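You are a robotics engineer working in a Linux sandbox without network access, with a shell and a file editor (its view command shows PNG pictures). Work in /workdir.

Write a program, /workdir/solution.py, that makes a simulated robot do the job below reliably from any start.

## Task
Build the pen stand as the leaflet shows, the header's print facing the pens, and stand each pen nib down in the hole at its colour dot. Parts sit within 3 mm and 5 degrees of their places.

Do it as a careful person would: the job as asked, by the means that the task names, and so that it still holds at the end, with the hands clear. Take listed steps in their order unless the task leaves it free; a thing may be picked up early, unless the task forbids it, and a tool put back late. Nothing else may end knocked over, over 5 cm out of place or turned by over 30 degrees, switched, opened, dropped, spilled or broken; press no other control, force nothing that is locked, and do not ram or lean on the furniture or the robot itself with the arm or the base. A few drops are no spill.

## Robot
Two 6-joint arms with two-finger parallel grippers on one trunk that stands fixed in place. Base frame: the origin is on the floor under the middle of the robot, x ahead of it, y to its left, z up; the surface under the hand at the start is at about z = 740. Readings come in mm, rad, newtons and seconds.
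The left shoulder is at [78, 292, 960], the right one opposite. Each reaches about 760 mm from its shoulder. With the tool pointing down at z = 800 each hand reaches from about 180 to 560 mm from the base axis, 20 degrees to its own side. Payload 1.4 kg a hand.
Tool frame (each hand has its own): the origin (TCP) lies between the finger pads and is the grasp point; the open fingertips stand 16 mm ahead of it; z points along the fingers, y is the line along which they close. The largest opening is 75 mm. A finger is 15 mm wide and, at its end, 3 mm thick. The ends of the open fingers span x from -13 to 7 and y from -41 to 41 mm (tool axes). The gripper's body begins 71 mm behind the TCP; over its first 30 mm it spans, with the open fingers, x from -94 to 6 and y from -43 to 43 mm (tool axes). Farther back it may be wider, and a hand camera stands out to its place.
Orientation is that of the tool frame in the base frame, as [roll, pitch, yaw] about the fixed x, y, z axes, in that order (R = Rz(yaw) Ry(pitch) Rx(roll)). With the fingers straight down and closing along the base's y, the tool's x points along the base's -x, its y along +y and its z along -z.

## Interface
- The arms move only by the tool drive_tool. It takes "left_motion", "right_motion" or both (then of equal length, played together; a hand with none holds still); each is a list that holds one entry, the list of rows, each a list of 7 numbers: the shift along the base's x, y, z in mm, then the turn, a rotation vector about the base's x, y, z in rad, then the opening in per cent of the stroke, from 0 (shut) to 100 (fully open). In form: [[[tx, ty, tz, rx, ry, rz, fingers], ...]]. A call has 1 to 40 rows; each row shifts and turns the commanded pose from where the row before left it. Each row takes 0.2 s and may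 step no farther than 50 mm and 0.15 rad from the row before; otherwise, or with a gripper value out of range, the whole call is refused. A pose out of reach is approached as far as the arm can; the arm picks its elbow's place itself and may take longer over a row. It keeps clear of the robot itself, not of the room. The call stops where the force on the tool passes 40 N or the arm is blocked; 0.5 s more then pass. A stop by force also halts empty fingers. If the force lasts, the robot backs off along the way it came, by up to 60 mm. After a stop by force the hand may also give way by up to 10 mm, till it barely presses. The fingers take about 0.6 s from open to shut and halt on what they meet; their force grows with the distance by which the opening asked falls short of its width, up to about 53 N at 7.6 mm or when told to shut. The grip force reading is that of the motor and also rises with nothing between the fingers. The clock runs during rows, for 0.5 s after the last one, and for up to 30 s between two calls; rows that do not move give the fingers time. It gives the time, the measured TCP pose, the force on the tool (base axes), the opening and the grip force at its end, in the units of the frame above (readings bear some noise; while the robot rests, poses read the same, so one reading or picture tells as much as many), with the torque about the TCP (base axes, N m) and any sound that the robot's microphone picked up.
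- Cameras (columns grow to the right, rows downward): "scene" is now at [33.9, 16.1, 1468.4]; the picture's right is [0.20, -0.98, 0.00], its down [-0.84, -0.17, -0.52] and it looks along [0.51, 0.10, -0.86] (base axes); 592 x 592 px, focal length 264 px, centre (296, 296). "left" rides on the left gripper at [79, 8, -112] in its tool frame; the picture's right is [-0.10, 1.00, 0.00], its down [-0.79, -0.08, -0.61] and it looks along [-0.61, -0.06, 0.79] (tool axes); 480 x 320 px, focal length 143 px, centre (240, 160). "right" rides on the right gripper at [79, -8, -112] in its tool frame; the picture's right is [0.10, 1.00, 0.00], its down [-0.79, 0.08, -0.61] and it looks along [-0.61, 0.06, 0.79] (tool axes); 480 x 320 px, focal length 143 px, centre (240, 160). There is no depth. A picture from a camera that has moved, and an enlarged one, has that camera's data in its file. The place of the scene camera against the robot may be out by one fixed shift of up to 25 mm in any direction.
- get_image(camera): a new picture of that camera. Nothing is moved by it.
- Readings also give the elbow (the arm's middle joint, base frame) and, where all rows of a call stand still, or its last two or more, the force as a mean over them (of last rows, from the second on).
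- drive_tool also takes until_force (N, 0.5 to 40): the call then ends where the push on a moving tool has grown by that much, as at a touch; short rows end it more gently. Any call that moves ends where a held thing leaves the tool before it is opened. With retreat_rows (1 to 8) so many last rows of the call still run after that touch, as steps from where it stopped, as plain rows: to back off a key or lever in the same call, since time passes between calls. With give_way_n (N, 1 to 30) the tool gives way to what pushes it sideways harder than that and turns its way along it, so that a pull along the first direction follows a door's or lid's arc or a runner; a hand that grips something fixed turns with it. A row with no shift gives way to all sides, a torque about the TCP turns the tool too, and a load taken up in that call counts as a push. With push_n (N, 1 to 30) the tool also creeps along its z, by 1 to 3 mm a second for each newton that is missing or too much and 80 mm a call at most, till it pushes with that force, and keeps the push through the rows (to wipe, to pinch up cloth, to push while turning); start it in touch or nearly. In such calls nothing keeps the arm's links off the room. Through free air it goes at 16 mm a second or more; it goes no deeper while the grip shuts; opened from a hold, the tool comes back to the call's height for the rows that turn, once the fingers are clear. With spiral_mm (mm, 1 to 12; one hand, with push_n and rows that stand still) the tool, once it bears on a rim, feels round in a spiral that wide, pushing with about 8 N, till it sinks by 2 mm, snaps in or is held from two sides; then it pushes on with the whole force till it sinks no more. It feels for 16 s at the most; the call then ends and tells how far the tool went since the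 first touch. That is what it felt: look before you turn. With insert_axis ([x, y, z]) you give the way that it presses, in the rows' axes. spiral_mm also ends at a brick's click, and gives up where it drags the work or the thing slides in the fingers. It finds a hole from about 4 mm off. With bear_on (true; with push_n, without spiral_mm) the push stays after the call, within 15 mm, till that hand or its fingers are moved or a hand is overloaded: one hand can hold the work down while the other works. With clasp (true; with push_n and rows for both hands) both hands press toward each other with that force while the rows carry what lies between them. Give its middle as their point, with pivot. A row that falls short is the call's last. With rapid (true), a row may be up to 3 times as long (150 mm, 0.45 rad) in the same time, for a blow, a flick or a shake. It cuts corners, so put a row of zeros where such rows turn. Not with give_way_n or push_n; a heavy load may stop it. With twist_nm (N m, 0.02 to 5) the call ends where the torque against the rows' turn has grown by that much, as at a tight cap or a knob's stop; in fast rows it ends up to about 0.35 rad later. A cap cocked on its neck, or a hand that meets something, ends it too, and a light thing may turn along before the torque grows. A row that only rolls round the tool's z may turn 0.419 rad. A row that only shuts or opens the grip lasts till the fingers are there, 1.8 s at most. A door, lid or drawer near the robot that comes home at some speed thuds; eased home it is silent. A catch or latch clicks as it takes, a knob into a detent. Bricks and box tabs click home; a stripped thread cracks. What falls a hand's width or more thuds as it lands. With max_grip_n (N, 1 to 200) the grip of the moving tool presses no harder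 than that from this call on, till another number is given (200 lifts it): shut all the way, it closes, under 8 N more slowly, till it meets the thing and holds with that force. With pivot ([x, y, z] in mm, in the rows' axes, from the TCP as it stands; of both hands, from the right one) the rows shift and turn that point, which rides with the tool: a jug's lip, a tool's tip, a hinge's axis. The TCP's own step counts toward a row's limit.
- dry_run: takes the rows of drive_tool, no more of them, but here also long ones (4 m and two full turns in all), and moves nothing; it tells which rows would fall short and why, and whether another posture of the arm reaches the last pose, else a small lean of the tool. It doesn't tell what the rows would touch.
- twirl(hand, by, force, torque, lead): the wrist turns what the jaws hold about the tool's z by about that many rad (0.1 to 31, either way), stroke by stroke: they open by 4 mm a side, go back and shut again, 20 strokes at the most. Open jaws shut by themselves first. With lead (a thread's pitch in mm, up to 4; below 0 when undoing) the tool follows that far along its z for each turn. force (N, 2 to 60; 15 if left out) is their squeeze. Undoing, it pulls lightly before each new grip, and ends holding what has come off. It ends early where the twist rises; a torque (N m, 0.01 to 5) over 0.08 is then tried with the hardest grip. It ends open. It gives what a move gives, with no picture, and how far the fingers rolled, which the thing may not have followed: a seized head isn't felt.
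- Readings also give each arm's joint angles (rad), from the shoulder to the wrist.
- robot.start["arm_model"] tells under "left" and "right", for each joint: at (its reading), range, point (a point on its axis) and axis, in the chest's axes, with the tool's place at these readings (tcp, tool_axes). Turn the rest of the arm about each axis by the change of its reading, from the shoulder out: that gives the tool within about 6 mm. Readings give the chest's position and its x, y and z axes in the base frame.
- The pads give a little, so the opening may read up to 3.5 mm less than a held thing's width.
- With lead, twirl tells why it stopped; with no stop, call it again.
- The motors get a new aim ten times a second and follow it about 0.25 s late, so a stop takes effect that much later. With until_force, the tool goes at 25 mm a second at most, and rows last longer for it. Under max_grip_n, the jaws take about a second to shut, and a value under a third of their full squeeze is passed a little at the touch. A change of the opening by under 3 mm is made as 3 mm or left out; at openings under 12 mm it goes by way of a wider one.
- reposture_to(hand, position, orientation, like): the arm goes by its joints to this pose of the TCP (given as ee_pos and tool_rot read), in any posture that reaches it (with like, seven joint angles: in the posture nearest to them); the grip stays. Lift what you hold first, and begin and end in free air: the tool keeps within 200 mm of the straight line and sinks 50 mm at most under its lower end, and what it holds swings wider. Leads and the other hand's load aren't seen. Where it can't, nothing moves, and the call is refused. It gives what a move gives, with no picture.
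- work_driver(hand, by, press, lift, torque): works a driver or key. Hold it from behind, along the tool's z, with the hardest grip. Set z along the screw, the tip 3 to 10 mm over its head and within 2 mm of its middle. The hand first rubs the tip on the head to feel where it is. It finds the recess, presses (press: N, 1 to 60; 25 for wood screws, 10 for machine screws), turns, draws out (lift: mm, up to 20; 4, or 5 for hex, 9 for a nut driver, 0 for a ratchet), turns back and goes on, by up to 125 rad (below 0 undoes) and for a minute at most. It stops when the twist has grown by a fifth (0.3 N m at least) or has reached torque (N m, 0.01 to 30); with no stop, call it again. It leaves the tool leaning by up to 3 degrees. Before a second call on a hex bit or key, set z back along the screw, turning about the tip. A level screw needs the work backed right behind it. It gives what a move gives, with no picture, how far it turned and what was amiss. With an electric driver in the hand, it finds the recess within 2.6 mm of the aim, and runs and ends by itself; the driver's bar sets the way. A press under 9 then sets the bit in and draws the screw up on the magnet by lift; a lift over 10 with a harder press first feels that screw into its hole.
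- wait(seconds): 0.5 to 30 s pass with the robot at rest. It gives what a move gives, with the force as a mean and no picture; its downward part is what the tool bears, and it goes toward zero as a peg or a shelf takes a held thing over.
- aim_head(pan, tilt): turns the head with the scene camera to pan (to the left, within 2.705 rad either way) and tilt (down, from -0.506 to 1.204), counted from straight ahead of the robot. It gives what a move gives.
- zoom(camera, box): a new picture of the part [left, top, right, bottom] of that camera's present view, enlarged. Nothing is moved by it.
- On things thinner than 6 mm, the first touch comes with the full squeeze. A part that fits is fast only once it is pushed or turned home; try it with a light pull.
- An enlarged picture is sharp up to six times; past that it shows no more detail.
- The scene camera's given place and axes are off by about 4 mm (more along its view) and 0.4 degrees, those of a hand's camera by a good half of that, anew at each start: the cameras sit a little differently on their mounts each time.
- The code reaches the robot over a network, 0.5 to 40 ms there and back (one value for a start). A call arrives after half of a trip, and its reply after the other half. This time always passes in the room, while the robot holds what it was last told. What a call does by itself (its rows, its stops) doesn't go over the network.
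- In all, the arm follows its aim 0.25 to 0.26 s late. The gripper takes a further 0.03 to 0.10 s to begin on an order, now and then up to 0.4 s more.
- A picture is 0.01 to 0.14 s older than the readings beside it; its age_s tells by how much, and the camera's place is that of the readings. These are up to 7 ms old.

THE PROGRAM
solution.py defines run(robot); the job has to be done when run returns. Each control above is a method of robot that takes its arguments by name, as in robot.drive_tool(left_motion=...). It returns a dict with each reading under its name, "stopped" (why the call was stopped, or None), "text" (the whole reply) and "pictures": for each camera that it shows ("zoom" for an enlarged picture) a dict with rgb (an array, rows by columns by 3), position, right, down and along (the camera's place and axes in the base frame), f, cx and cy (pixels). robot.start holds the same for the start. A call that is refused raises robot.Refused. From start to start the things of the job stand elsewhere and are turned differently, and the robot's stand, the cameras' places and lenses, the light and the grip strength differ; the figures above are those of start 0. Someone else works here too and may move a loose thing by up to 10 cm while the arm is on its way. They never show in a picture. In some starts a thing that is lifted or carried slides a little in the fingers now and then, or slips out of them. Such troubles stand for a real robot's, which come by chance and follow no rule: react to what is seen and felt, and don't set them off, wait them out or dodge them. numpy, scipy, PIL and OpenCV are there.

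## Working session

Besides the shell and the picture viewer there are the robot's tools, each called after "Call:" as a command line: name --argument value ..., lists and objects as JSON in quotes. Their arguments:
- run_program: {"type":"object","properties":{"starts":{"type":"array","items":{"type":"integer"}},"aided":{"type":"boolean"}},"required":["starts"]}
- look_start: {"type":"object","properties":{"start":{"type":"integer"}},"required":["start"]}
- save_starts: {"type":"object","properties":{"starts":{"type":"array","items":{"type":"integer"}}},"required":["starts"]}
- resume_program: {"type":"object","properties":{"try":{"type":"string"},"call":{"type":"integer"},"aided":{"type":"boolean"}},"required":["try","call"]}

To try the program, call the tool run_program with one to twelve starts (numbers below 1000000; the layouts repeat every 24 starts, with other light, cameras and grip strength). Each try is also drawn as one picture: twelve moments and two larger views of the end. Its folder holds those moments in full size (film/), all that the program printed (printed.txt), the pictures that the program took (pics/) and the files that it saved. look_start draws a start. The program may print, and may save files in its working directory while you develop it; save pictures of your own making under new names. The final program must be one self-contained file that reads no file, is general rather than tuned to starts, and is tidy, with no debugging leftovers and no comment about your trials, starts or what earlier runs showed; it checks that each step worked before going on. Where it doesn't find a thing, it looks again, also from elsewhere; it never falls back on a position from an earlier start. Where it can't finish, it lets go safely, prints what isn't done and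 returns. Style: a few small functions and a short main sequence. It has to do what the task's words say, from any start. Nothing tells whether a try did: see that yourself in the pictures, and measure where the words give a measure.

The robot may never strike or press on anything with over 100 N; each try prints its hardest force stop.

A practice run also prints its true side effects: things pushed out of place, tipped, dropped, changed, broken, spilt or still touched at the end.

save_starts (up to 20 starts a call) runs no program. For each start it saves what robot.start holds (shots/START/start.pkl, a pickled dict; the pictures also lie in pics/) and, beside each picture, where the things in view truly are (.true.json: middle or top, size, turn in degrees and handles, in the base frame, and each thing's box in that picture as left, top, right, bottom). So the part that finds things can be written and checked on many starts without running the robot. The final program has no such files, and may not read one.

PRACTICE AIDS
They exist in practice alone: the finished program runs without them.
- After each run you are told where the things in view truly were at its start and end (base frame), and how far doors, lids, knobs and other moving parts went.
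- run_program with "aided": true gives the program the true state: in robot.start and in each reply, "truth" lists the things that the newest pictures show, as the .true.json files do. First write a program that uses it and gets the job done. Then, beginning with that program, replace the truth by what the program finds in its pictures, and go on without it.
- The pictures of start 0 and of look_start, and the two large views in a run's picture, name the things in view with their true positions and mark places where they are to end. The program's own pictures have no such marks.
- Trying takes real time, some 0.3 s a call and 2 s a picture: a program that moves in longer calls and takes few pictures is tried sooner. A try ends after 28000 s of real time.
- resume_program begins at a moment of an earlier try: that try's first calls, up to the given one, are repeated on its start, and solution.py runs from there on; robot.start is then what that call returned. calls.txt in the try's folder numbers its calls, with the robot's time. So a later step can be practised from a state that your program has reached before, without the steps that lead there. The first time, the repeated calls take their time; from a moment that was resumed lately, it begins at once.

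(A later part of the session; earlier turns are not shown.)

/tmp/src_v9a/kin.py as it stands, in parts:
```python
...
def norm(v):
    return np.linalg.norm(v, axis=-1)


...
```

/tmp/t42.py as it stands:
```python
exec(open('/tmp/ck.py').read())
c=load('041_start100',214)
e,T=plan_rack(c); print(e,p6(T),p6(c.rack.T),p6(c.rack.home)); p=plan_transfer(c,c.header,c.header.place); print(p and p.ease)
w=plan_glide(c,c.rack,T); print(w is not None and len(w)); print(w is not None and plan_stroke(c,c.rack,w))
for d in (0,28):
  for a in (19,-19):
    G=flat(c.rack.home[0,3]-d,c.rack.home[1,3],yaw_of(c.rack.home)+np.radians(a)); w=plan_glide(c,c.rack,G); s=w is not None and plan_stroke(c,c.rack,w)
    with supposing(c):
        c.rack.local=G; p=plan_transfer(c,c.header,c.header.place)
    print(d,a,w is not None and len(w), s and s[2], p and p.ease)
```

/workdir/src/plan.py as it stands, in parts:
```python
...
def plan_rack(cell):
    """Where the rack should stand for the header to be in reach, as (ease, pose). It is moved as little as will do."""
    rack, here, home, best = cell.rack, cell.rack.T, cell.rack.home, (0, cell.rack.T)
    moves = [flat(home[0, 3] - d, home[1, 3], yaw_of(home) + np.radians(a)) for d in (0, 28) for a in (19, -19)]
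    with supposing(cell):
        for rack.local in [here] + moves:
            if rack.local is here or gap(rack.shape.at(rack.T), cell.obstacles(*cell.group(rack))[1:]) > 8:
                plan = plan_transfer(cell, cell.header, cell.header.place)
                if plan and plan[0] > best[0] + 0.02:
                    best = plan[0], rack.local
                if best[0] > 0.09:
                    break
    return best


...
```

```bash
cd /workdir; sed -i 's/cell.obstacles(\*cell.group(rack))\[1:\]) > 8:/cell.obstacles(*cell.group(rack))[1:]) > 11:/' src/plan.py; python3 /tmp/t42.py | head -4; python3 build.py final; cp solution.py /tmp/final_v1.py; awk 'length>130' solution.py | wc -l; grep -n "log(\|snap(\|sabotage\|checkpoint\|pickle\|open(" solution.py; python3 -m pyflakes solution.py 2>&1 | head; grep -n "#" solution.py | grep -v "# -----" | head; sed -n '/^# -* the things\|^# -* seeing\|^# -* vis/p' solution.py; cat src/cell.py
```

```text
0.25 [442.58 307.71 740.     0.     0.   -89.59] [470.51 307.66 739.97   0.2   -0.16 -70.55] [470.58 307.71 739.97   0.22  -0.16 -70.59]
0.08588453672925911
8
(<__main__.Arm object at 0x7f2b82f18980>, Grip(pose=array([[ -1.,   0.,   0.,   8.],
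1906 lines
0
892:                 np.log(depth + 3) / 4 - abs(tilt) / 8 - norm(p[:2] - middle) / 500, width) for p, turn, tilt, depth in ways]
python3.13: No module named pyflakes
# ---------------------------------------------------------------- the things of the job


# ---------------------------------------------------------------- the things of the job

WHITE, GREEN, BLUE, WOOD = (200, 203, 210), (60, 145, 130), (92, 132, 152), (150, 112, 72)
TABLE_TOP = np.array(rect(450, 0, 560, 1000, TABLE) + rect(800, 0, 0, 600, 1010))
AWAY = pose((-3000, 0, 3000))
HALF_TURNS = np.stack([flat(0, 0, a, 0) for a in (0, np.pi)])
ALL_TURNS = np.stack([flat(0, 0, a, 0) for a in np.arange(24) * np.pi / 12])
Grip = collections.namedtuple('Grip', 'pose merit width')


def grips(width, points, turns, tilts, middle=(0, 0), depths=(16,), frame=np.eye(4)):
    """Tool poses on a thing, with the fingertips past the point by the depth. Upright, deep and near the middle is best."""
    ways = itertools.product(np.array(points, float), np.radians(turns), np.radians(tilts), depths)
    return [Grip(frame @ pose(p, rz(turn) @ ry(-tilt) @ DOWN) @ back(16 - depth),
                 np.log(depth + 3) / 4 - abs(tilt) / 8 - norm(p[:2] - middle) / 500, width) for p, turn, tilt, depth in ways]


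def pinches(width, reach, points, turns):
    """Grips on a thin thing that has fallen on its side. The fingertips reach below the points, down to the table."""
    depths = {tilt: (reach - 6 * np.cos(np.radians(tilt))) / np.sin(np.radians(tilt)) for tilt in (52, 60, 68, 78, 90)}
    return [grip for tilt in depths for grip in grips(width, points, turns, (tilt, -tilt), points[0][:2], (depths[tilt],))]


class Slot(Body):
    """A place for a part, in a holder or on the table.

    The part comes to it from the approach. Over the last stretch, depth, it is guided; the very last bit, fall, it may slide
    by itself.
    """

    def __init__(self, local, holder=None, approach=(0, 0, 25), depth=10, fall=0):
        super().__init__(local, parent=holder)
        self.approach, self.lift, self.depth, self.fall = pose(approach), approach[2], depth, fall

    def far(self):
        return self.T @ inv(self.local) @ self.approach @ self.local


class Thing(Body):
    """Something on the table, with its colour and the ways to grip it."""

    def __init__(self, name, shape, tint, grips=(), yaws=np.arange(0, 360, 7.5)):
        super().__init__(AWAY, shape, name=name)
        self.tint, self.grips, self.yaws, self.rests, self.fallen = tint, grips, yaws, [np.eye(4)], False

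    def stir(self, scale):
        """Allow for what it may have moved since it was last seen."""
        if isinstance(self.parent, Arm):
            self.loosen(*scale * np.array([(1, 0.1, 1), (0.1, 0.5, 0.1)]), inv(self.local))
        elif self.parent:
            self.loosen(0.1 * scale, np.multiply(self.wobble, scale))
        elif self.fallen:
            self.loosen(0.7 * scale, 0.5 * scale, pose(self.shape.middle))
        else:
            self.loosen(*scale * np.array([(0.5, 0.5, 0.03), (0.02, 0.02, 0.2)]))


class Part(Thing):
    """A thing that goes from its berth to its place in the stand, led by its guides. Its turns leave it looking the same."""

    def __init__(self, name, shape, tint, grips, berth, place, guides, turns=HALF_TURNS[:1], wobble=0.03, rests=(), spares=()):
        super().__init__(name, shape, tint, grips)
        self.origin, self.place, self.guides = berth, place, np.array(guides, float)
        self.turns, self.wobble, self.spares = turns, wobble, list(spares)
        self.lying = [pose(-R @ shape.middle * (1, 1, 0) - Z * (shape.corners @ R[2]).min(), R) for R in rests or [np.eye(3)]]
        self.sit(berth)

    def sit(self, slot):
        self.parent, self.local, self.berth = slot.parent, slot.local, slot

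    def come_loose(self, T):
        """It is in no slot: it may lie in any way, and may need other grips."""
        self.berth = Slot(self.berth.T, approach=(0, 0, self.place.depth + 15))
        self.grips, self.rests = self.grips + self.spares * (not self.fallen), self.lying
        self.parent, self.local, self.fallen = None, T, True


def make_holders():
    tilts = range(-30, 31, 10)
    back_rim = grips(31, [(x, 55, 22) for x in (-40, 0, 40)], (0, 180), tilts, depths=(6,))
    side_rims = grips(31, [(x, 18, 22) for x in (-82, 82)], (90, 270), tilts, depths=(6,))
    rack_rim = grips(22, [(x, -74, 26) for x in (-12, 8, 28)], (0, 180), tilts, (0, -74), (8,))
    return (Thing('base', base_shape(), WHITE, back_rim + side_rims), Thing('rack', slab(170, 170, 26, 1), WOOD, rack_rim),
            Thing('plate rest', rest_shape(), WOOD), Thing('pen block', slab(220, 50, 40, 1), WOOD),
            Thing('leaflet', leaflet_shape(), WHITE, yaws=np.arange(-135, -45, 2)))


def make_panel(side, base, rack):
    def faces(points, depth=16, most=45):
        return grips(5, points, (90, -90), range(-most, most + 1, 9), (0, 12), (depth,))

    upright = faces([(0, 28, 102), (0, 28, 110), (0, 28, 116), (0, 14, 96), (0, 42, 96)]) + faces([(0, 20, 98)], 28)
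    spares = pinches(52, 3, [(0, 28, 80), (0, 28, 95)], (0, 180)) + faces([(0, -34, 56)], most=63)
    berth = Slot(flat(8, -60 if side > 0 else -5, side * np.pi / 2, 11), rack, (0, 0, 32), 15)
    place = Slot(pose((80 * side, -10, 7)), base, (0, 0, 34), 15)
    return Part(('right' if side > 0 else 'left') + ' side panel', panel_shape(), WHITE, upright, berth, place,
                [(0, -40, 0), (0, 40, 0)], rests=[ry(np.pi / 2), ry(-np.pi / 2)], spares=spares)


def make_block(base):
    def over(face):
        points = [(x, 0, 9) for x in (0, 20, -20, 40, -40)]
        return grips(42 + face % 2 * 4, points, (0,), range(-60, 61, 10), frame=pose((0, 0, 23), rx(face * np.pi / 2)))

    place = Slot(pose((0, 18, 16)), base, (0, 0, 120), 6)
    return Part('step block', block_shape(), GREEN, over(0), Slot(AWAY), place, rect(0, 0, 132, 42, 0), HALF_TURNS,
                rests=[rx(0), rx(np.pi / 2), rx(np.pi), ry(np.pi / 2)], spares=over(1) + over(2) + over(3))


def make_header(base, rack):
    top = [(x, 0, z) for x in (0, 30, -30, 60, -60) for z in (222, 205, 190)]
    sides = [(x, 0, z) for x in (-62, 62) for z in (165, 135, 105)]
    berth = Slot(pose((0, 54.5, 11), rx(-0.04)), rack, (0, 0, 24), 15)
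    place = Slot(pose((0, 56, 7)), base, (0, 10, 29), 15)
    return Part('header', header_shape(), WHITE, grips(3, top + sides, (0, 180), range(-90, 91, 10)), berth, place,
                [(-60, 0, 0), (60, 0, 0)], wobble=(0.25, 0.03, 0.03), rests=[rx(np.pi / 2), rx(-np.pi / 2)])


def make_plate(name, holes, y, seat, base, rest):
    points = [(s * x, 0, 3) for s in (1, -1) for x in (10, 35, 58, 68, 74, 80)]
    across = grips(46, points, (0,), range(-60, 61, 5), depths=(1.5, 3.5, 6, 9.5))
    ends = grips(46, [(91.5, 0, 3)], (0,), (-4, 0), depths=(13,)) + grips(46, [(-98, 0, 2.5)], (0,), (47, 50, 53), depths=(13,))
    on_edge = pose((0, 0, 3), rx(np.pi / 2))
    spares = grips(6, [(x, 0, 23) for x in (0, 30, -30, 60, -60)], (0, 180), range(-60, 61, 15), frame=on_edge)
    berth, place = Slot(pose((0, y, 14)), rest), Slot(pose(seat), base, (0, -12, 28), 10, 4)
    return Part(name, plate_shape(holes), BLUE, across + ends, berth, place, [(-80, 0, 0), (80, 0, 0)], HALF_TURNS,
                rests=[rx(0), rx(np.pi / 2)], spares=spares)


def make_pen(x, hole, base, tray):
    by_cap = grips(11, [(0, 0, 132)], (0,), range(0, 71, 10))
    berth, place = Slot(pose((x, 0, 6)), tray, (0, 0, 50), 34, 4), Slot(pose(hole), base, (0, 0, 98), 75, 4)
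    return Part('pen', pen_shape(), None, by_cap, berth, place, [(0, 0, 0), (0, 0, 60)], ALL_TURNS, (0.25, 0.25, 0),
                rests=[ry(np.pi / 2)], spares=pinches(11, 4.8, [(0, 0, z) for z in (132, 108, 74)], (0,)))


def on_table(shift, turn):
    return spread((shift, shift, 0), (0, 0, turn))


class Cell:
    """The robot and everything round it, as far as it is known. The parts are in the leaflet's order."""

    def __init__(self, robot):
        self.robot, self.arms = robot, [Arm(robot, hand) for hand in SIGN]
        self.backdrop, self.front, self.arranged = None, None, False
        self.arms[0].other, self.arms[1].other = self.arms[::-1]
        base, rack, rest, tray, _ = holders = self.base, self.rack, self.rest, self.tray, self.leaflet = make_holders()
        holes = [(x, 18, 44) for x in BACK_HOLES] + [(x, -38, 4) for x in FRONT_HOLES]
        self.block, self.header = make_block(base), make_header(base, rack)
        self.pens = [make_pen(x, hole, base, tray) for x, hole in zip(SPARE_HOLES, holes)]
        self.parts = [make_panel(1, base, rack), make_panel(-1, base, rack), self.block, self.header,
                      make_plate('front plate', FRONT_HOLES, 40, (0, -38, 72), base, rest),
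                      make_plate('back plate', BACK_HOLES, -40, (0, 18, 114), base, rest), *self.pens]
        self.things, self.trunk = [*holders, *self.parts], Body(np.eye(4), Shape(CROSSBAR))
        self.lenses, T = robot.start['pictures'], camera_pose(robot.start['pictures']['scene'])
        self.head = Body(pose(T[:3, 3]), doubt=spread((0, 0, 14), (0.4, 0.4, 0)))
        self.eye = Body(pose(R=T[:3, :3]), parent=self.head, name='scene')

    def group(self, thing):
        """A thing and what it holds; or a part, its holder and the rest that is in there."""
        holder = thing.parent or thing
        return [thing] + [t for t in self.things if t is not thing and holder in (t, t.parent)]

    def scene(self):
        return [*self.things, *self.arms[0].bodies(), *self.arms[1].bodies(), self.trunk]

    def obstacles(self, *but):
        return np.concatenate([ROOM, solids_of([t for t in self.things if t not in but])])

    def shoot(self, camera, points, pad=8):
        """An enlarged picture of the given points."""
        whole = View(self.lenses[camera.name], camera)
        uv = whole.project(points).clip(0, whole.size)
        half = np.maximum(np.ptp(uv, axis=0) / 2 + pad, 40)
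        half = np.minimum((half / whole.size).max(), 0.5) * whole.size
        middle = ((uv.min(0) + uv.max(0)) / 2).clip(half, whole.size - half)
        reply = self.robot.zoom(camera=camera.name, box=[round(v) for v in (*(middle - half), *(middle + half))])
        return View(reply['pictures']['zoom'], camera)
```

Call:
run_program --starts '[108,109,110,111,112,113,114,115,116,117,118,119]'

```text
start 108: the program ran to its end; ended at 929 s after 597 calls; force stops 0; side effects: none; picture: runs/042_start108/film.png
truly, at the start (base frame, mm): pen stand base middle [501.0, -52.0, 751.0], turned -115.0 degrees; side panel middle [353.0, 162.0, 809.0], turned 27.0 degrees; side panel middle [403.0, 186.0, 809.0], turned -153.0 degrees; header board middle [457.0, 224.0, 871.0], turned -63.0 degrees; step block middle [300.0, -44.0, 763.0], turned 156.0 degrees; three-hole plate middle [398.0, -330.0, 757.0], turned -87.0 degrees; two-hole plate middle [318.0, -335.0, 757.0], turned -87.0 degrees; stick pen middle [491.0, -305.0, 820.0], turned -88.0 degrees; stick pen middle [493.0, -347.0, 820.0], turned -88.0 degrees; stick pen middle [495.0, -389.0, 820.0], turned -88.0 degrees; stick pen middle [497.0, -431.0, 820.0], turned -88.0 degrees; stick pen middle [498.0, -473.0, 820.0], turned -88.0 degrees; slotted block middle [403.0, 196.0, 753.0], turned -63.0 degrees; plate rest middle [358.0, -333.0, 747.0], turned -87.0 degrees; pen block middle [494.0, -387.0, 760.0], turned -88.0 degrees
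truly, at the end (base frame, mm): pen stand base middle [459.0, -81.0, 751.0], turned -83.0 degrees; side panel middle [459.0, -162.0, 805.0], turned -83.0 degrees; side panel middle [441.0, -3.0, 805.0], turned -83.0 degrees; header board middle [515.0, -75.0, 867.0], turned -83.0 degrees; step block middle [477.0, -79.0, 779.0], turned 97.0 degrees; three-hole plate middle [420.0, -86.0, 815.0], turned -83.0 degrees; two-hole plate middle [476.0, -80.0, 857.0], turned -83.0 degrees; stick pen middle [472.0, -50.0, 858.0], turned -53.0 degrees; stick pen middle [425.0, -132.0, 818.0], turned -53.0 degrees; stick pen middle [416.0, -40.0, 818.0], turned -38.0 degrees; stick pen middle [479.0, -110.0, 858.0], turned -38.0 degrees; stick pen middle [421.0, -86.0, 818.0], turned -38.0 degrees; plate rest middle [358.0, -333.0, 747.0], turned -87.0 degrees; short ruler middle [353.0, 753.0, 842.0], turned 84.0 degrees; long ruler middle [458.0, 737.0, 867.0], turned -96.0 degrees; pen block middle [494.0, -388.0, 760.0], turned -87.0 degrees
The pen stand is built and filled.

start 109: the program ran to its end; ended at 1034 s after 647 calls; force stops 0; side effects: none; picture: runs/042_start109/film.png
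truly, at the start (base frame, mm): pen stand base middle [451.0, -35.0, 751.0], turned -169.0 degrees; side panel middle [410.0, 201.0, 809.0], turned 23.0 degrees; side panel middle [461.0, 220.0, 809.0], turned -157.0 degrees; header board middle [518.0, 254.0, 871.0], turned -67.0 degrees; step block middle [275.0, -34.0, 763.0], turned 111.0 degrees; three-hole plate middle [371.0, -259.0, 757.0], turned -99.0 degrees; two-hole plate middle [292.0, -247.0, 757.0], turned -99.0 degrees; stick pen middle [508.0, -263.0, 820.0], turned -69.0 degrees; stick pen middle [524.0, -302.0, 820.0], turned -69.0 degrees; stick pen middle [539.0, -341.0, 820.0], turned -69.0 degrees; stick pen middle [554.0, -380.0, 820.0], turned -69.0 degrees; stick pen middle [570.0, -419.0, 820.0], turned -69.0 degrees; slotted block middle [462.0, 231.0, 753.0], turned -67.0 degrees; plate rest middle [332.0, -253.0, 747.0], turned -99.0 degrees; pen block middle [538.0, -340.0, 760.0], turned -69.0 degrees
truly, at the end (base frame, mm): pen stand base middle [400.0, -29.0, 751.0], turned -75.0 degrees; side panel middle [411.0, -109.0, 805.0], turned -75.0 degrees; side panel middle [371.0, 46.0, 805.0], turned -75.0 degrees; header board middle [454.0, -14.0, 867.0], turned -75.0 degrees; step block middle [417.0, -25.0, 779.0], turned 105.0 degrees; three-hole plate middle [363.0, -39.0, 815.0], turned -75.0 degrees; two-hole plate middle [417.0, -24.0, 857.0], turned -75.0 degrees; stick pen middle [408.0, 5.0, 858.0], turned -30.0 degrees; stick pen middle [375.0, -84.0, 818.0], turned -30.0 degrees; stick pen middle [352.0, 5.0, 818.0], turned -15.0 degrees; stick pen middle [425.0, -54.0, 858.0], turned -30.0 degrees; stick pen middle [363.0, -39.0, 818.0], turned -15.0 degrees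; plate rest middle [332.0, -253.0, 747.0], turned -99.0 degrees; long ruler middle [458.0, 787.0, 867.0], turned -96.0 degrees
Taking stock, as the right hand stopped: stopped in row 8 (right hand): the held thing left the tool; the commanded pose is now the measured one.
The pen stand is built and filled.

start 110: the program ran to its end; ended at 846 s after 543 calls; force stops 0; side effects: none; picture: runs/042_start110/film.png
truly, at the start (base frame, mm): pen stand base middle [422.0, -42.0, 751.0], turned 159.0 degrees; side panel middle [319.0, 270.0, 809.0], turned -11.0 degrees; side panel middle [372.0, 257.0, 809.0], turned 169.0 degrees; header board middle [438.0, 253.0, 871.0], turned -101.0 degrees; step block middle [245.0, 71.0, 763.0], turned 70.0 degrees; three-hole plate middle [332.0, -342.0, 757.0], turned -96.0 degrees; two-hole plate middle [253.0, -334.0, 757.0], turned -96.0 degrees; stick pen middle [442.0, -264.0, 820.0], turned -76.0 degrees; stick pen middle [452.0, -305.0, 820.0], turned -76.0 degrees; stick pen middle [462.0, -346.0, 820.0], turned -76.0 degrees; stick pen middle [472.0, -386.0, 820.0], turned -76.0 degrees; stick pen middle [482.0, -427.0, 820.0], turned -76.0 degrees; slotted block middle [379.0, 265.0, 753.0], turned -101.0 degrees; plate rest middle [293.0, -338.0, 747.0], turned -96.0 degrees; pen block middle [461.0, -344.0, 760.0], turned -76.0 degrees
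truly, at the end (base frame, mm): pen stand base middle [420.0, -30.0, 751.0], turned -84.0 degrees; side panel middle [420.0, -111.0, 805.0], turned -84.0 degrees; side panel middle [404.0, 48.0, 805.0], turned -84.0 degrees; header board middle [476.0, -24.0, 867.0], turned -84.0 degrees; step block middle [438.0, -28.0, 779.0], turned 96.0 degrees; three-hole plate middle [383.0, -34.0, 815.0], turned 96.0 degrees; two-hole plate middle [438.0, -28.0, 857.0], turned -84.0 degrees; stick pen middle [434.0, 2.0, 858.0], turned -40.0 degrees; stick pen middle [389.0, -80.0, 818.0], turned -39.0 degrees; stick pen middle [378.0, 11.0, 818.0], turned -24.0 degrees; stick pen middle [442.0, -59.0, 858.0], turned -25.0 degrees; stick pen middle [383.0, -34.0, 818.0], turned -25.0 degrees; plate rest middle [293.0, -338.0, 747.0], turned -96.0 degrees; slotted block middle [379.0, 264.0, 753.0], turned -101.0 degrees; short ruler middle [303.0, 803.0, 842.0], turned 84.0 degrees; pen block middle [460.0, -345.0, 760.0], turned -76.0 degrees
The pen stand is built and filled.

start 111: the program ran to its end; ended at 1059 s after 639 calls; force stops 0; side effects: none; picture: runs/042_start111/film.png
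truly, at the start (base frame, mm): pen stand base middle [468.0, 96.0, 751.0], turned -25.0 degrees; side panel middle [317.0, 393.0, 809.0], turned -8.0 degrees; side panel middle [372.0, 384.0, 809.0], turned 172.0 degrees; header board middle [438.0, 384.0, 871.0], turned -98.0 degrees; step block middle [288.0, 52.0, 763.0], turned 85.0 degrees; three-hole plate middle [404.0, -126.0, 757.0], turned -87.0 degrees; two-hole plate middle [324.0, -129.0, 757.0], turned -87.0 degrees; stick pen middle [528.0, -71.0, 820.0], turned -102.0 degrees; stick pen middle [520.0, -112.0, 820.0], turned -102.0 degrees; stick pen middle [511.0, -153.0, 820.0], turned -102.0 degrees; stick pen middle [502.0, -194.0, 820.0], turned -102.0 degrees; stick pen middle [493.0, -235.0, 820.0], turned -102.0 degrees; slotted block middle [378.0, 392.0, 753.0], turned -98.0 degrees; plate rest middle [364.0, -128.0, 747.0], turned -87.0 degrees; pen block middle [511.0, -151.0, 760.0], turned -102.0 degrees
truly, at the end (base frame, mm): pen stand base middle [437.0, 121.0, 751.0], turned -85.0 degrees; side panel middle [435.0, 41.0, 805.0], turned -85.0 degrees; side panel middle [421.0, 200.0, 805.0], turned -85.0 degrees; header board middle [493.0, 126.0, 867.0], turned -85.0 degrees; step block middle [455.0, 123.0, 779.0], turned 95.0 degrees; three-hole plate middle [399.0, 118.0, 815.0], turned -85.0 degrees; two-hole plate middle [455.0, 123.0, 857.0], turned -85.0 degrees; stick pen middle [452.0, 152.0, 858.0], turned -85.0 degrees; stick pen middle [403.0, 72.0, 818.0], turned -70.0 degrees; stick pen middle [394.0, 164.0, 818.0], turned -70.0 degrees; stick pen middle [457.0, 93.0, 858.0], turned -71.0 degrees; stick pen middle [398.0, 118.0, 818.0], turned -55.0 degrees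; slotted block middle [379.0, 392.0, 753.0], turned -116.0 degrees
The pen stand is built and filled.

start 112: the program ran to its end; ended at 947 s after 598 calls; force stops 0; side effects: none; picture: runs/042_start112/film.png
truly, at the start (base frame, mm): pen stand base middle [453.0, -60.0, 751.0], turned -103.0 degrees; side panel middle [354.0, 207.0, 809.0], turned 13.0 degrees; side panel middle [408.0, 217.0, 809.0], turned -167.0 degrees; header board middle [469.0, 241.0, 871.0], turned -77.0 degrees; step block middle [268.0, -125.0, 763.0], turned 31.0 degrees; three-hole plate middle [339.0, -319.0, 757.0], turned -84.0 degrees; two-hole plate middle [259.0, -327.0, 757.0], turned -84.0 degrees; stick pen middle [461.0, -311.0, 820.0], turned -95.0 degrees; stick pen middle [457.0, -353.0, 820.0], turned -95.0 degrees; stick pen middle [453.0, -394.0, 820.0], turned -95.0 degrees; stick pen middle [449.0, -436.0, 820.0], turned -95.0 degrees; stick pen middle [445.0, -478.0, 820.0], turned -96.0 degrees; plate rest middle [299.0, -323.0, 747.0], turned -84.0 degrees; slotted block middle [411.0, 227.0, 753.0], turned -77.0 degrees; pen block middle [453.0, -393.0, 760.0], turned -95.0 degrees
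truly, at the end (base frame, mm): pen stand base middle [434.0, -38.0, 751.0], turned -84.0 degrees; side panel middle [434.0, -118.0, 805.0], turned -84.0 degrees; side panel middle [416.0, 41.0, 805.0], turned -84.0 degrees; header board middle [489.0, -31.0, 867.0], turned -84.0 degrees; step block middle [452.0, -36.0, 779.0], turned 96.0 degrees; three-hole plate middle [396.0, -42.0, 815.0], turned -84.0 degrees; two-hole plate middle [451.0, -35.0, 857.0], turned -84.0 degrees; stick pen middle [447.0, -5.0, 858.0], turned -39.0 degrees; stick pen middle [400.0, -88.0, 818.0], turned -54.0 degrees; stick pen middle [391.0, 3.0, 818.0], turned -39.0 degrees; stick pen middle [454.0, -65.0, 858.0], turned -39.0 degrees; stick pen middle [396.0, -42.0, 818.0], turned -24.0 degrees; plate rest middle [299.0, -323.0, 747.0], turned -84.0 degrees; long ruler middle [408.0, 737.0, 867.0], turned -96.0 degrees; pen block middle [452.0, -393.0, 760.0], turned -96.0 degrees; geometry set middle [457.0, 753.0, 855.0], turned -96.0 degrees
The pen stand is built and filled.

start 113: the program ran to its end; ended at 978 s after 586 calls; force stops 0; side effects: none; picture: runs/042_start113/film.png
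truly, at the start (base frame, mm): pen stand base middle [441.0, -83.0, 751.0], turned 164.0 degrees; side panel middle [272.0, 164.0, 809.0], turned -14.0 degrees; side panel middle [325.0, 149.0, 809.0], turned 166.0 degrees; header board middle [391.0, 142.0, 871.0], turned -104.0 degrees; step block middle [222.0, -152.0, 763.0], turned -86.0 degrees; three-hole plate middle [319.0, -393.0, 757.0], turned -96.0 degrees; two-hole plate middle [240.0, -384.0, 757.0], turned -96.0 degrees; stick pen middle [517.0, -281.0, 820.0], turned -115.0 degrees; stick pen middle [500.0, -319.0, 820.0], turned -115.0 degrees; stick pen middle [482.0, -357.0, 820.0], turned -115.0 degrees; stick pen middle [465.0, -396.0, 820.0], turned -115.0 degrees; stick pen middle [447.0, -434.0, 820.0], turned -115.0 degrees; slotted block middle [332.0, 156.0, 753.0], turned -104.0 degrees; plate rest middle [279.0, -388.0, 747.0], turned -96.0 degrees; pen block middle [483.0, -356.0, 760.0], turned -115.0 degrees
truly, at the end (base frame, mm): pen stand base middle [439.0, -101.0, 751.0], turned -85.0 degrees; side panel middle [436.0, -181.0, 805.0], turned -85.0 degrees; side panel middle [423.0, -22.0, 805.0], turned -85.0 degrees; header board middle [494.0, -96.0, 867.0], turned -85.0 degrees; step block middle [456.0, -99.0, 779.0], turned -85.0 degrees; three-hole plate middle [401.0, -104.0, 815.0], turned -85.0 degrees; two-hole plate middle [456.0, -99.0, 857.0], turned -85.0 degrees; stick pen middle [453.0, -69.0, 858.0], turned -86.0 degrees; stick pen middle [404.0, -150.0, 818.0], turned -85.0 degrees; stick pen middle [397.0, -58.0, 818.0], turned -71.0 degrees; stick pen middle [459.0, -129.0, 858.0], turned -71.0 degrees; stick pen middle [401.0, -104.0, 818.0], turned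 -55.0 degrees; plate rest middle [279.0, -388.0, 747.0], turned -96.0 degrees; short ruler middle [303.0, 753.0, 842.0], turned 84.0 degrees; long ruler middle [408.0, 737.0, 867.0], turned -96.0 degrees; pen block middle [482.0, -356.0, 760.0], turned -115.0 degrees
The pen stand is built and filled.

start 114: the program ran to its end; ended at 1079 s after 656 calls; force stops 0; side effects: none; picture: runs/042_start114/film.png
truly, at the start (base frame, mm): pen stand base middle [476.0, 100.0, 751.0], turned -179.0 degrees; side panel middle [452.0, 321.0, 809.0], turned 9.0 degrees; side panel middle [506.0, 327.0, 809.0], turned -171.0 degrees; header board middle [570.0, 346.0, 871.0], turned -81.0 degrees; step block middle [374.0, -72.0, 763.0], turned 131.0 degrees; three-hole plate middle [433.0, -293.0, 757.0], turned -101.0 degrees; two-hole plate middle [355.0, -278.0, 757.0], turned -101.0 degrees; stick pen middle [542.0, -141.0, 820.0], turned -88.0 degrees; stick pen middle [544.0, -182.0, 820.0], turned -88.0 degrees; stick pen middle [545.0, -224.0, 820.0], turned -88.0 degrees; stick pen middle [547.0, -266.0, 820.0], turned -88.0 degrees; stick pen middle [548.0, -308.0, 820.0], turned -88.0 degrees; plate rest middle [394.0, -285.0, 747.0], turned -101.0 degrees; slotted block middle [510.0, 337.0, 753.0], turned -81.0 degrees; pen block middle [545.0, -223.0, 760.0], turned -88.0 degrees
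truly, at the end (base frame, mm): pen stand base middle [463.0, 72.0, 751.0], turned -84.0 degrees; side panel middle [461.0, -9.0, 805.0], turned -84.0 degrees; side panel middle [445.0, 150.0, 805.0], turned -84.0 degrees; header board middle [517.0, 77.0, 867.0], turned -84.0 degrees; step block middle [480.0, 73.0, 779.0], turned 96.0 degrees; three-hole plate middle [424.0, 67.0, 815.0], turned -84.0 degrees; two-hole plate middle [480.0, 74.0, 857.0], turned -84.0 degrees; stick pen middle [476.0, 104.0, 858.0], turned -40.0 degrees; stick pen middle [428.0, 21.0, 818.0], turned -53.0 degrees; stick pen middle [419.0, 112.0, 818.0], turned -40.0 degrees; stick pen middle [482.0, 44.0, 858.0], turned -54.0 degrees; stick pen middle [424.0, 67.0, 818.0], turned -39.0 degrees; plate rest middle [394.0, -285.0, 747.0], turned -101.0 degrees; slotted block middle [485.0, 337.0, 753.0], turned -63.0 degrees
The pen stand is built and filled.

start 115: the program ran to its end; ended at 1066 s after 650 calls; force stops 0; side effects: none; picture: runs/042_start115/film.png
truly, at the start (base frame, mm): pen stand base middle [461.0, 9.0, 751.0], turned 97.0 degrees; side panel middle [452.0, 310.0, 809.0], turned 4.0 degrees; side panel middle [507.0, 312.0, 809.0], turned -176.0 degrees; header board middle [572.0, 326.0, 871.0], turned -86.0 degrees; step block middle [302.0, 56.0, 763.0], turned -53.0 degrees; three-hole plate middle [384.0, -284.0, 757.0], turned -106.0 degrees; two-hole plate middle [307.0, -262.0, 757.0], turned -106.0 degrees; stick pen middle [511.0, -184.0, 820.0], turned -98.0 degrees; stick pen middle [505.0, -226.0, 820.0], turned -98.0 degrees; stick pen middle [499.0, -267.0, 820.0], turned -98.0 degrees; stick pen middle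 [493.0, -309.0, 820.0], turned -98.0 degrees; stick pen middle [487.0, -350.0, 820.0], turned -98.0 degrees; plate rest middle [345.0, -273.0, 747.0], turned -106.0 degrees; pen block middle [499.0, -265.0, 760.0], turned -98.0 degrees; slotted block middle [512.0, 321.0, 753.0], turned -86.0 degrees
truly, at the end (base frame, mm): pen stand base middle [376.0, 62.0, 751.0], turned -83.0 degrees; side panel middle [376.0, -19.0, 805.0], turned -83.0 degrees; side panel middle [357.0, 140.0, 805.0], turned -83.0 degrees; header board middle [431.0, 69.0, 867.0], turned -83.0 degrees; step block middle [394.0, 64.0, 779.0], turned -83.0 degrees; three-hole plate middle [337.0, 57.0, 815.0], turned -83.0 degrees; two-hole plate middle [393.0, 64.0, 857.0], turned -83.0 degrees; stick pen middle [390.0, 93.0, 858.0], turned -54.0 degrees; stick pen middle [342.0, 12.0, 818.0], turned -53.0 degrees; stick pen middle [331.0, 103.0, 818.0], turned -38.0 degrees; stick pen middle [397.0, 34.0, 858.0], turned -38.0 degrees; stick pen middle [337.0, 57.0, 818.0], turned -38.0 degrees; plate rest middle [345.0, -273.0, 747.0], turned -106.0 degrees; slotted block middle [484.0, 318.0, 753.0], turned -105.0 degrees
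The pen stand is built and filled.

start 116: the program ran to its end; ended at 967 s after 581 calls; force stops 0; side effects: none; picture: runs/042_start116/film.png
truly, at the start (base frame, mm): pen stand base middle [440.0, 89.0, 751.0], turned 175.0 degrees; side panel middle [284.0, 333.0, 809.0], turned 26.0 degrees; side panel middle [335.0, 355.0, 809.0], turned -154.0 degrees; header board middle [390.0, 392.0, 871.0], turned -64.0 degrees; step block middle [245.0, 65.0, 763.0], turned -108.0 degrees; three-hole plate middle [321.0, -222.0, 757.0], turned -99.0 degrees; two-hole plate middle [242.0, -210.0, 757.0], turned -99.0 degrees; stick pen middle [490.0, -173.0, 820.0], turned -105.0 degrees; stick pen middle [480.0, -213.0, 820.0], turned -105.0 degrees; stick pen middle [469.0, -254.0, 820.0], turned -105.0 degrees; stick pen middle [459.0, -294.0, 820.0], turned -105.0 degrees; stick pen middle [448.0, -335.0, 820.0], turned -105.0 degrees; plate rest middle [281.0, -216.0, 747.0], turned -99.0 degrees; pen block middle [469.0, -252.0, 760.0], turned -105.0 degrees; slotted block middle [335.0, 366.0, 753.0], turned -64.0 degrees; leaflet middle [702.0, 170.0, 873.0], turned -94.0 degrees
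truly, at the end (base frame, mm): pen stand base middle [425.0, 78.0, 751.0], turned -84.0 degrees; side panel middle [425.0, -2.0, 805.0], turned -84.0 degrees; side panel middle [407.0, 157.0, 805.0], turned -84.0 degrees; header board middle [481.0, 85.0, 867.0], turned -84.0 degrees; step block middle [443.0, 80.0, 779.0], turned -83.0 degrees; three-hole plate middle [388.0, 74.0, 815.0], turned -84.0 degrees; two-hole plate middle [443.0, 80.0, 857.0], turned -83.0 degrees; stick pen middle [440.0, 110.0, 858.0], turned -54.0 degrees; stick pen middle [393.0, 28.0, 818.0], turned -68.0 degrees; stick pen middle [383.0, 120.0, 818.0], turned -54.0 degrees; stick pen middle [447.0, 51.0, 858.0], turned -54.0 degrees; stick pen middle [387.0, 73.0, 818.0], turned -39.0 degrees; slotted block middle [335.0, 367.0, 753.0], turned -64.0 degrees; plate rest middle [281.0, -216.0, 747.0], turned -99.0 degrees; pen block middle [469.0, -253.0, 760.0], turned -105.0 degrees
The pen stand is built and filled.

start 117: the program ran to its end; ended at 1013 s after 624 calls; force stops 0; side effects: none; picture: runs/042_start117/film.png
truly, at the start (base frame, mm): pen stand base middle [493.0, 47.0, 751.0], turned -169.0 degrees; side panel middle [334.0, 273.0, 809.0], turned -20.0 degrees; side panel middle [385.0, 252.0, 809.0], turned 160.0 degrees; header board middle [450.0, 239.0, 871.0], turned -110.0 degrees; step block middle [317.0, 8.0, 763.0], turned 95.0 degrees; three-hole plate middle [468.0, -207.0, 757.0], turned -82.0 degrees; two-hole plate middle [389.0, -218.0, 757.0], turned -82.0 degrees; stick pen middle [561.0, -109.0, 820.0], turned -91.0 degrees; stick pen middle [561.0, -151.0, 820.0], turned -91.0 degrees; stick pen middle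 [560.0, -193.0, 820.0], turned -91.0 degrees; stick pen middle [560.0, -235.0, 820.0], turned -91.0 degrees; stick pen middle [560.0, -277.0, 820.0], turned -91.0 degrees; plate rest middle [428.0, -213.0, 747.0], turned -82.0 degrees; slotted block middle [393.0, 259.0, 753.0], turned -110.0 degrees; pen block middle [560.0, -191.0, 760.0], turned -91.0 degrees
truly, at the end (base frame, mm): pen stand base middle [420.0, 8.0, 751.0], turned -84.0 degrees; side panel middle [419.0, -73.0, 805.0], turned -84.0 degrees; side panel middle [403.0, 87.0, 805.0], turned -84.0 degrees; header board middle [476.0, 14.0, 867.0], turned -84.0 degrees; step block middle [438.0, 9.0, 779.0], turned 95.0 degrees; three-hole plate middle [382.0, 4.0, 815.0], turned 96.0 degrees; two-hole plate middle [437.0, 9.0, 857.0], turned -84.0 degrees; stick pen middle [434.0, 39.0, 858.0], turned -71.0 degrees; stick pen middle [386.0, -42.0, 818.0], turned -70.0 degrees; stick pen middle [376.0, 50.0, 818.0], turned -55.0 degrees; stick pen middle [441.0, -21.0, 858.0], turned -54.0 degrees; stick pen middle [381.0, 4.0, 818.0], turned -40.0 degrees; slotted block middle [393.0, 259.0, 753.0], turned -110.0 degrees; plate rest middle [428.0, -213.0, 747.0], turned -82.0 degrees
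Taking stock, as the base is not where it was.
The pen stand is built and filled.

start 118: the program ran to its end; ended at 1049 s after 651 calls; force stops 0; side effects: none; picture: runs/042_start118/film.png
truly, at the start (base frame, mm): pen stand base middle [431.0, 92.0, 751.0], turned -79.0 degrees; side panel middle [352.0, 339.0, 809.0], turned 7.0 degrees; side panel middle [407.0, 344.0, 809.0], turned -173.0 degrees; header board middle [471.0, 360.0, 871.0], turned -83.0 degrees; step block middle [255.0, 71.0, 763.0], turned -30.0 degrees; three-hole plate middle [366.0, -258.0, 757.0], turned -101.0 degrees; two-hole plate middle [288.0, -242.0, 757.0], turned -101.0 degrees; stick pen middle [470.0, -133.0, 820.0], turned -78.0 degrees; stick pen middle [479.0, -174.0, 820.0], turned -78.0 degrees; stick pen middle [488.0, -215.0, 820.0], turned -78.0 degrees; stick pen middle [496.0, -256.0, 820.0], turned -78.0 degrees; stick pen middle [505.0, -297.0, 820.0], turned -78.0 degrees; plate rest middle [327.0, -250.0, 747.0], turned -101.0 degrees; slotted block middle [411.0, 353.0, 753.0], turned -83.0 degrees; pen block middle [487.0, -213.0, 760.0], turned -78.0 degrees; leaflet middle [702.0, 150.0, 873.0], turned -79.0 degrees
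truly, at the end (base frame, mm): pen stand base middle [451.0, 60.0, 751.0], turned -93.0 degrees; side panel middle [436.0, -19.0, 805.0], turned -93.0 degrees; side panel middle [446.0, 140.0, 805.0], turned -93.0 degrees; header board middle [506.0, 56.0, 867.0], turned -94.0 degrees; step block middle [468.0, 59.0, 779.0], turned -93.0 degrees; three-hole plate middle [412.0, 62.0, 815.0], turned -93.0 degrees; two-hole plate middle [468.0, 58.0, 857.0], turned -93.0 degrees; stick pen middle [470.0, 89.0, 858.0], turned -63.0 degrees; stick pen middle [409.0, 16.0, 818.0], turned -48.0 degrees; stick pen middle [414.0, 108.0, 818.0], turned -34.0 degrees; stick pen middle [466.0, 28.0, 858.0], turned -49.0 degrees; stick pen middle [412.0, 62.0, 818.0], turned -34.0 degrees; slotted block middle [412.0, 354.0, 753.0], turned -65.0 degrees; plate rest middle [327.0, -250.0, 747.0], turned -101.0 degrees
Taking stock, as the left hand cannot reach there.
The pen stand is built and filled.

start 119: the program ran to its end; ended at 992 s after 606 calls; force stops 0; side effects: none; picture: runs/042_start119/film.png
truly, at the start (base frame, mm): pen stand base middle [489.0, 49.0, 751.0], turned -78.0 degrees; side panel middle [430.0, 313.0, 809.0], turned 7.0 degrees; side panel middle [485.0, 318.0, 809.0], turned -173.0 degrees; header board middle [549.0, 335.0, 871.0], turned -83.0 degrees; step block middle [319.0, 50.0, 763.0], turned -110.0 degrees; three-hole plate middle [381.0, -203.0, 757.0], turned -93.0 degrees; two-hole plate middle [301.0, -198.0, 757.0], turned -93.0 degrees; stick pen middle [557.0, -167.0, 820.0], turned -107.0 degrees; stick pen middle [544.0, -207.0, 820.0], turned -107.0 degrees; stick pen middle [532.0,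 -247.0, 820.0], turned -107.0 degrees; stick pen middle [519.0, -287.0, 820.0], turned -107.0 degrees; stick pen middle [507.0, -327.0, 820.0], turned -107.0 degrees; slotted block middle [489.0, 327.0, 753.0], turned -83.0 degrees; plate rest middle [341.0, -200.0, 747.0], turned -93.0 degrees; pen block middle [532.0, -245.0, 760.0], turned -107.0 degrees
truly, at the end (base frame, mm): pen stand base middle [458.0, 92.0, 751.0], turned -94.0 degrees; side panel middle [444.0, 13.0, 805.0], turned -94.0 degrees; side panel middle [454.0, 173.0, 805.0], turned -94.0 degrees; header board middle [514.0, 89.0, 867.0], turned -94.0 degrees; step block middle [476.0, 92.0, 779.0], turned -94.0 degrees; three-hole plate middle [420.0, 96.0, 815.0], turned -94.0 degrees; two-hole plate middle [476.0, 92.0, 857.0], turned -94.0 degrees; stick pen middle [479.0, 122.0, 858.0], turned -64.0 degrees; stick pen middle [417.0, 51.0, 818.0], turned -64.0 degrees; stick pen middle [424.0, 141.0, 818.0], turned -50.0 degrees; stick pen middle [474.0, 62.0, 858.0], turned -64.0 degrees; stick pen middle [421.0, 96.0, 818.0], turned -49.0 degrees; plate rest middle [341.0, -200.0, 747.0], turned -93.0 degrees; slotted block middle [488.0, 327.0, 753.0], turned -102.0 degrees
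The pen stand is built and filled.
```

```bash
cd /workdir; ls runs/042_start108 runs/042_start108/film | head -40; cat > /tmp/t43.py <<'EOF'
import numpy as np
E={108:[(459,-81,-83),(459,-162),(441,-3),(515,-75),(477,-79),(420,-86),(476,-80),(472,-50),(425,-132),(416,-40),(479,-110),(421,-86)],
109:[(400,-29,-75),(411,-109),(371,46),(454,-14),(417,-25),(363,-39),(417,-24),(408,5),(375,-84),(352,5),(425,-54),(363,-39)],
110:[(420,-30,-84),(420,-111),(404,48),(476,-24),(438,-28),(383,-34),(438,-28),(434,2),(389,-80),(378,11),(442,-59),(383,-34)],
111:[(437,121,-85),(435,41),(421,200),(493,126),(455,123),(399,118),(455,123),(452,152),(403,72),(394,164),(457,93),(398,118)],
112:[(434,-38,-84),(434,-118),(416,41),(489,-31),(452,-36),(396,-42),(451,-35),(447,-5),(400,-88),(391,3),(454,-65),(396,-42)],
113:[(439,-101,-85),(436,-181),(423,-22),(494,-96),(456,-99),(401,-104),(456,-99),(453,-69),(404,-150),(397,-58),(459,-129),(401,-104)],
114:[(463,72,-84),(461,-9),(445,150),(517,77),(480,73),(424,67),(480,74),(476,104),(428,21),(419,112),(482,44),(424,67)],
115:[(376,62,-83),(376,-19),(357,140),(431,69),(394,64),(337,57),(393,64),(390,93),(342,12),(331,103),(397,34),(337,57)],
116:[(425,78,-84),(425,-2),(407,157),(481,85),(443,80),(388,74),(443,80),(440,110),(393,28),(383,120),(447,51),(387,73)],
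117:[(420,8,-84),(419,-73),(403,87),(476,14),(438,9),(382,4),(437,9),(434,39),(386,-42),(376,50),(441,-21),(381,4)],
118:[(451,60,-93),(436,-19),(446,140),(506,56),(468,59),(412,62),(468,58),(470,89),(409,16),(414,108),(466,28),(412,62)],
119:[(458,92,-94),(444,13),(454,173),(514,89),(476,92),(420,96),(476,92),(479,122),(417,51),(424,141),(474,62),(421,96)]}
N=np.array([(80,-9),(-80,-9),(0,56),(0,18),(0,-38),(0,18),(-30,18),(46,-38),(-46,-38),(30,18),(0,-38)])
for s,e in E.items():
    x,y,a=e[0]; a=np.radians(a); R=np.array([[np.cos(a),-np.sin(a)],[np.sin(a),np.cos(a)]])
    print(s,np.round(np.linalg.norm((np.array(e[1:])-(x,y))@R-N,axis=1),1))
EOF
python3 /tmp/t43.py; python3 - <<'EOF'
import cv2,glob,numpy as np,json
ims=[]
for s in range(108,120):
    fs=sorted(glob.glob(f'/workdir/runs/042_start{s}/pics/*.png'))
    best=None
    print(s,len(fs),fs[-4:])
    break
EOF
```

```text
runs/042_start108:
calls.txt
film
film.png
pics
printed.txt
solution.py

runs/042_start108/film:
00_0s.png
01_41s.png
02_68s.png
03_103s.png
04_156s.png
05_226s.png
06_284s.png
07_394s.png
08_550s.png
09_719s.png
10_798s.png
11_929s.png
108 [1.  0.7 0.9 0.2 1.3 1.5 1.6 2.  0.3 2.1 0.5]
109 [1.1 0.4 0.5 0.8 0.3 0.5 1.7 0.8 0.9 0.7 0.3]
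110 [0.8 1.5 0.3 0.2 0.8 0.2 0.8 2.  1.  1.4 0.8]
111 [0.5 0.1 0.2 0.4 0.3 0.4 0.6 0.2 1.2 0.6 1.2]
112 [0.8 0.8 1.3 0.2 0.2 1.4 2.2 1.1 0.9 1.4 0.2]
113 [1.1 0.1 0.8 1.  0.3 1.  1.4 1.2 0.5 0.6 0.3]
114 [1.5 0.9 1.9 1.3 1.6 0.9 1.8 2.4 2.3 2.  1.6]
115 [1.  0.4 0.6 0.2 1.3 0.9 1.  1.9 1.7 0.7 1.3]
116 [0.8 0.8 1.2 0.2 0.8 0.2 0.4 1.  0.6 1.4 1. ]
117 [0.6 0.5 0.3 0.9 0.2 1.3 1.  1.1 1.4 1.  1.2]
118 [1.9 0.4 1.4 1.  1.1 1.4 0.5 1.6 1.5 1.8 1.1]
119 [0.6 0.8 0.9 1.3 1.4 1.3 1.6 2.2 0.8 1.2 1.6]
108 303 ['/workdir/runs/042_start108/pics/647_zoom.png', '/workdir/runs/042_start108/pics/648_zoom.png', '/workdir/runs/042_start108/pics/649_zoom.png', '/workdir/runs/042_start108/pics/650_zoom.png']
```

View /workdir/runs/042_start109/film.png

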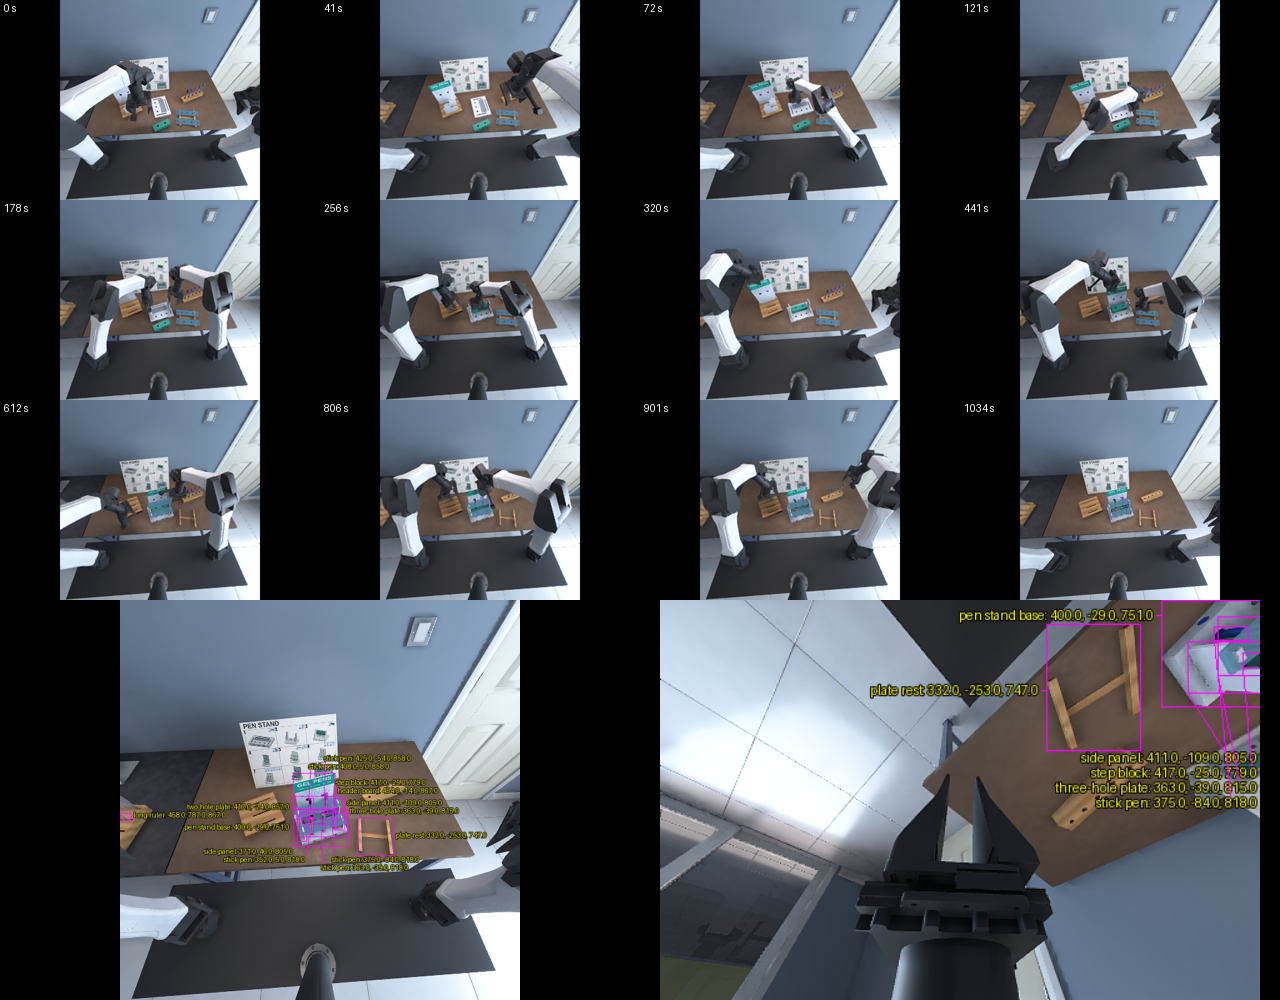

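```bash
cd /workdir; cat > /tmp/t44.py <<'EOF'
import cv2,glob,numpy as np,sys
ims=[]
for r in sorted(glob.glob(f'/workdir/runs/{sys.argv[1]}_start*')):
    fs=sorted(glob.glob(r+'/pics/*zoom.png'),key=lambda f:int(f.split('/')[-1].split('_')[0]))
    im=cv2.resize(cv2.imread(fs[-4]),(400,400),interpolation=cv2.INTER_AREA); cv2.putText(im,r.split('start')[1],(5,20),0,0.7,(0,255,255),2); ims.append(im)
while len(ims)%4: ims.append(ims[0]*0)
cv2.imwrite('/tmp/v.png',np.vstack([np.hstack(ims[i:i+4]) for i in range(0,len(ims),4)]))
EOF
python3 /tmp/t44.py 042
```

```text
(no output)
```

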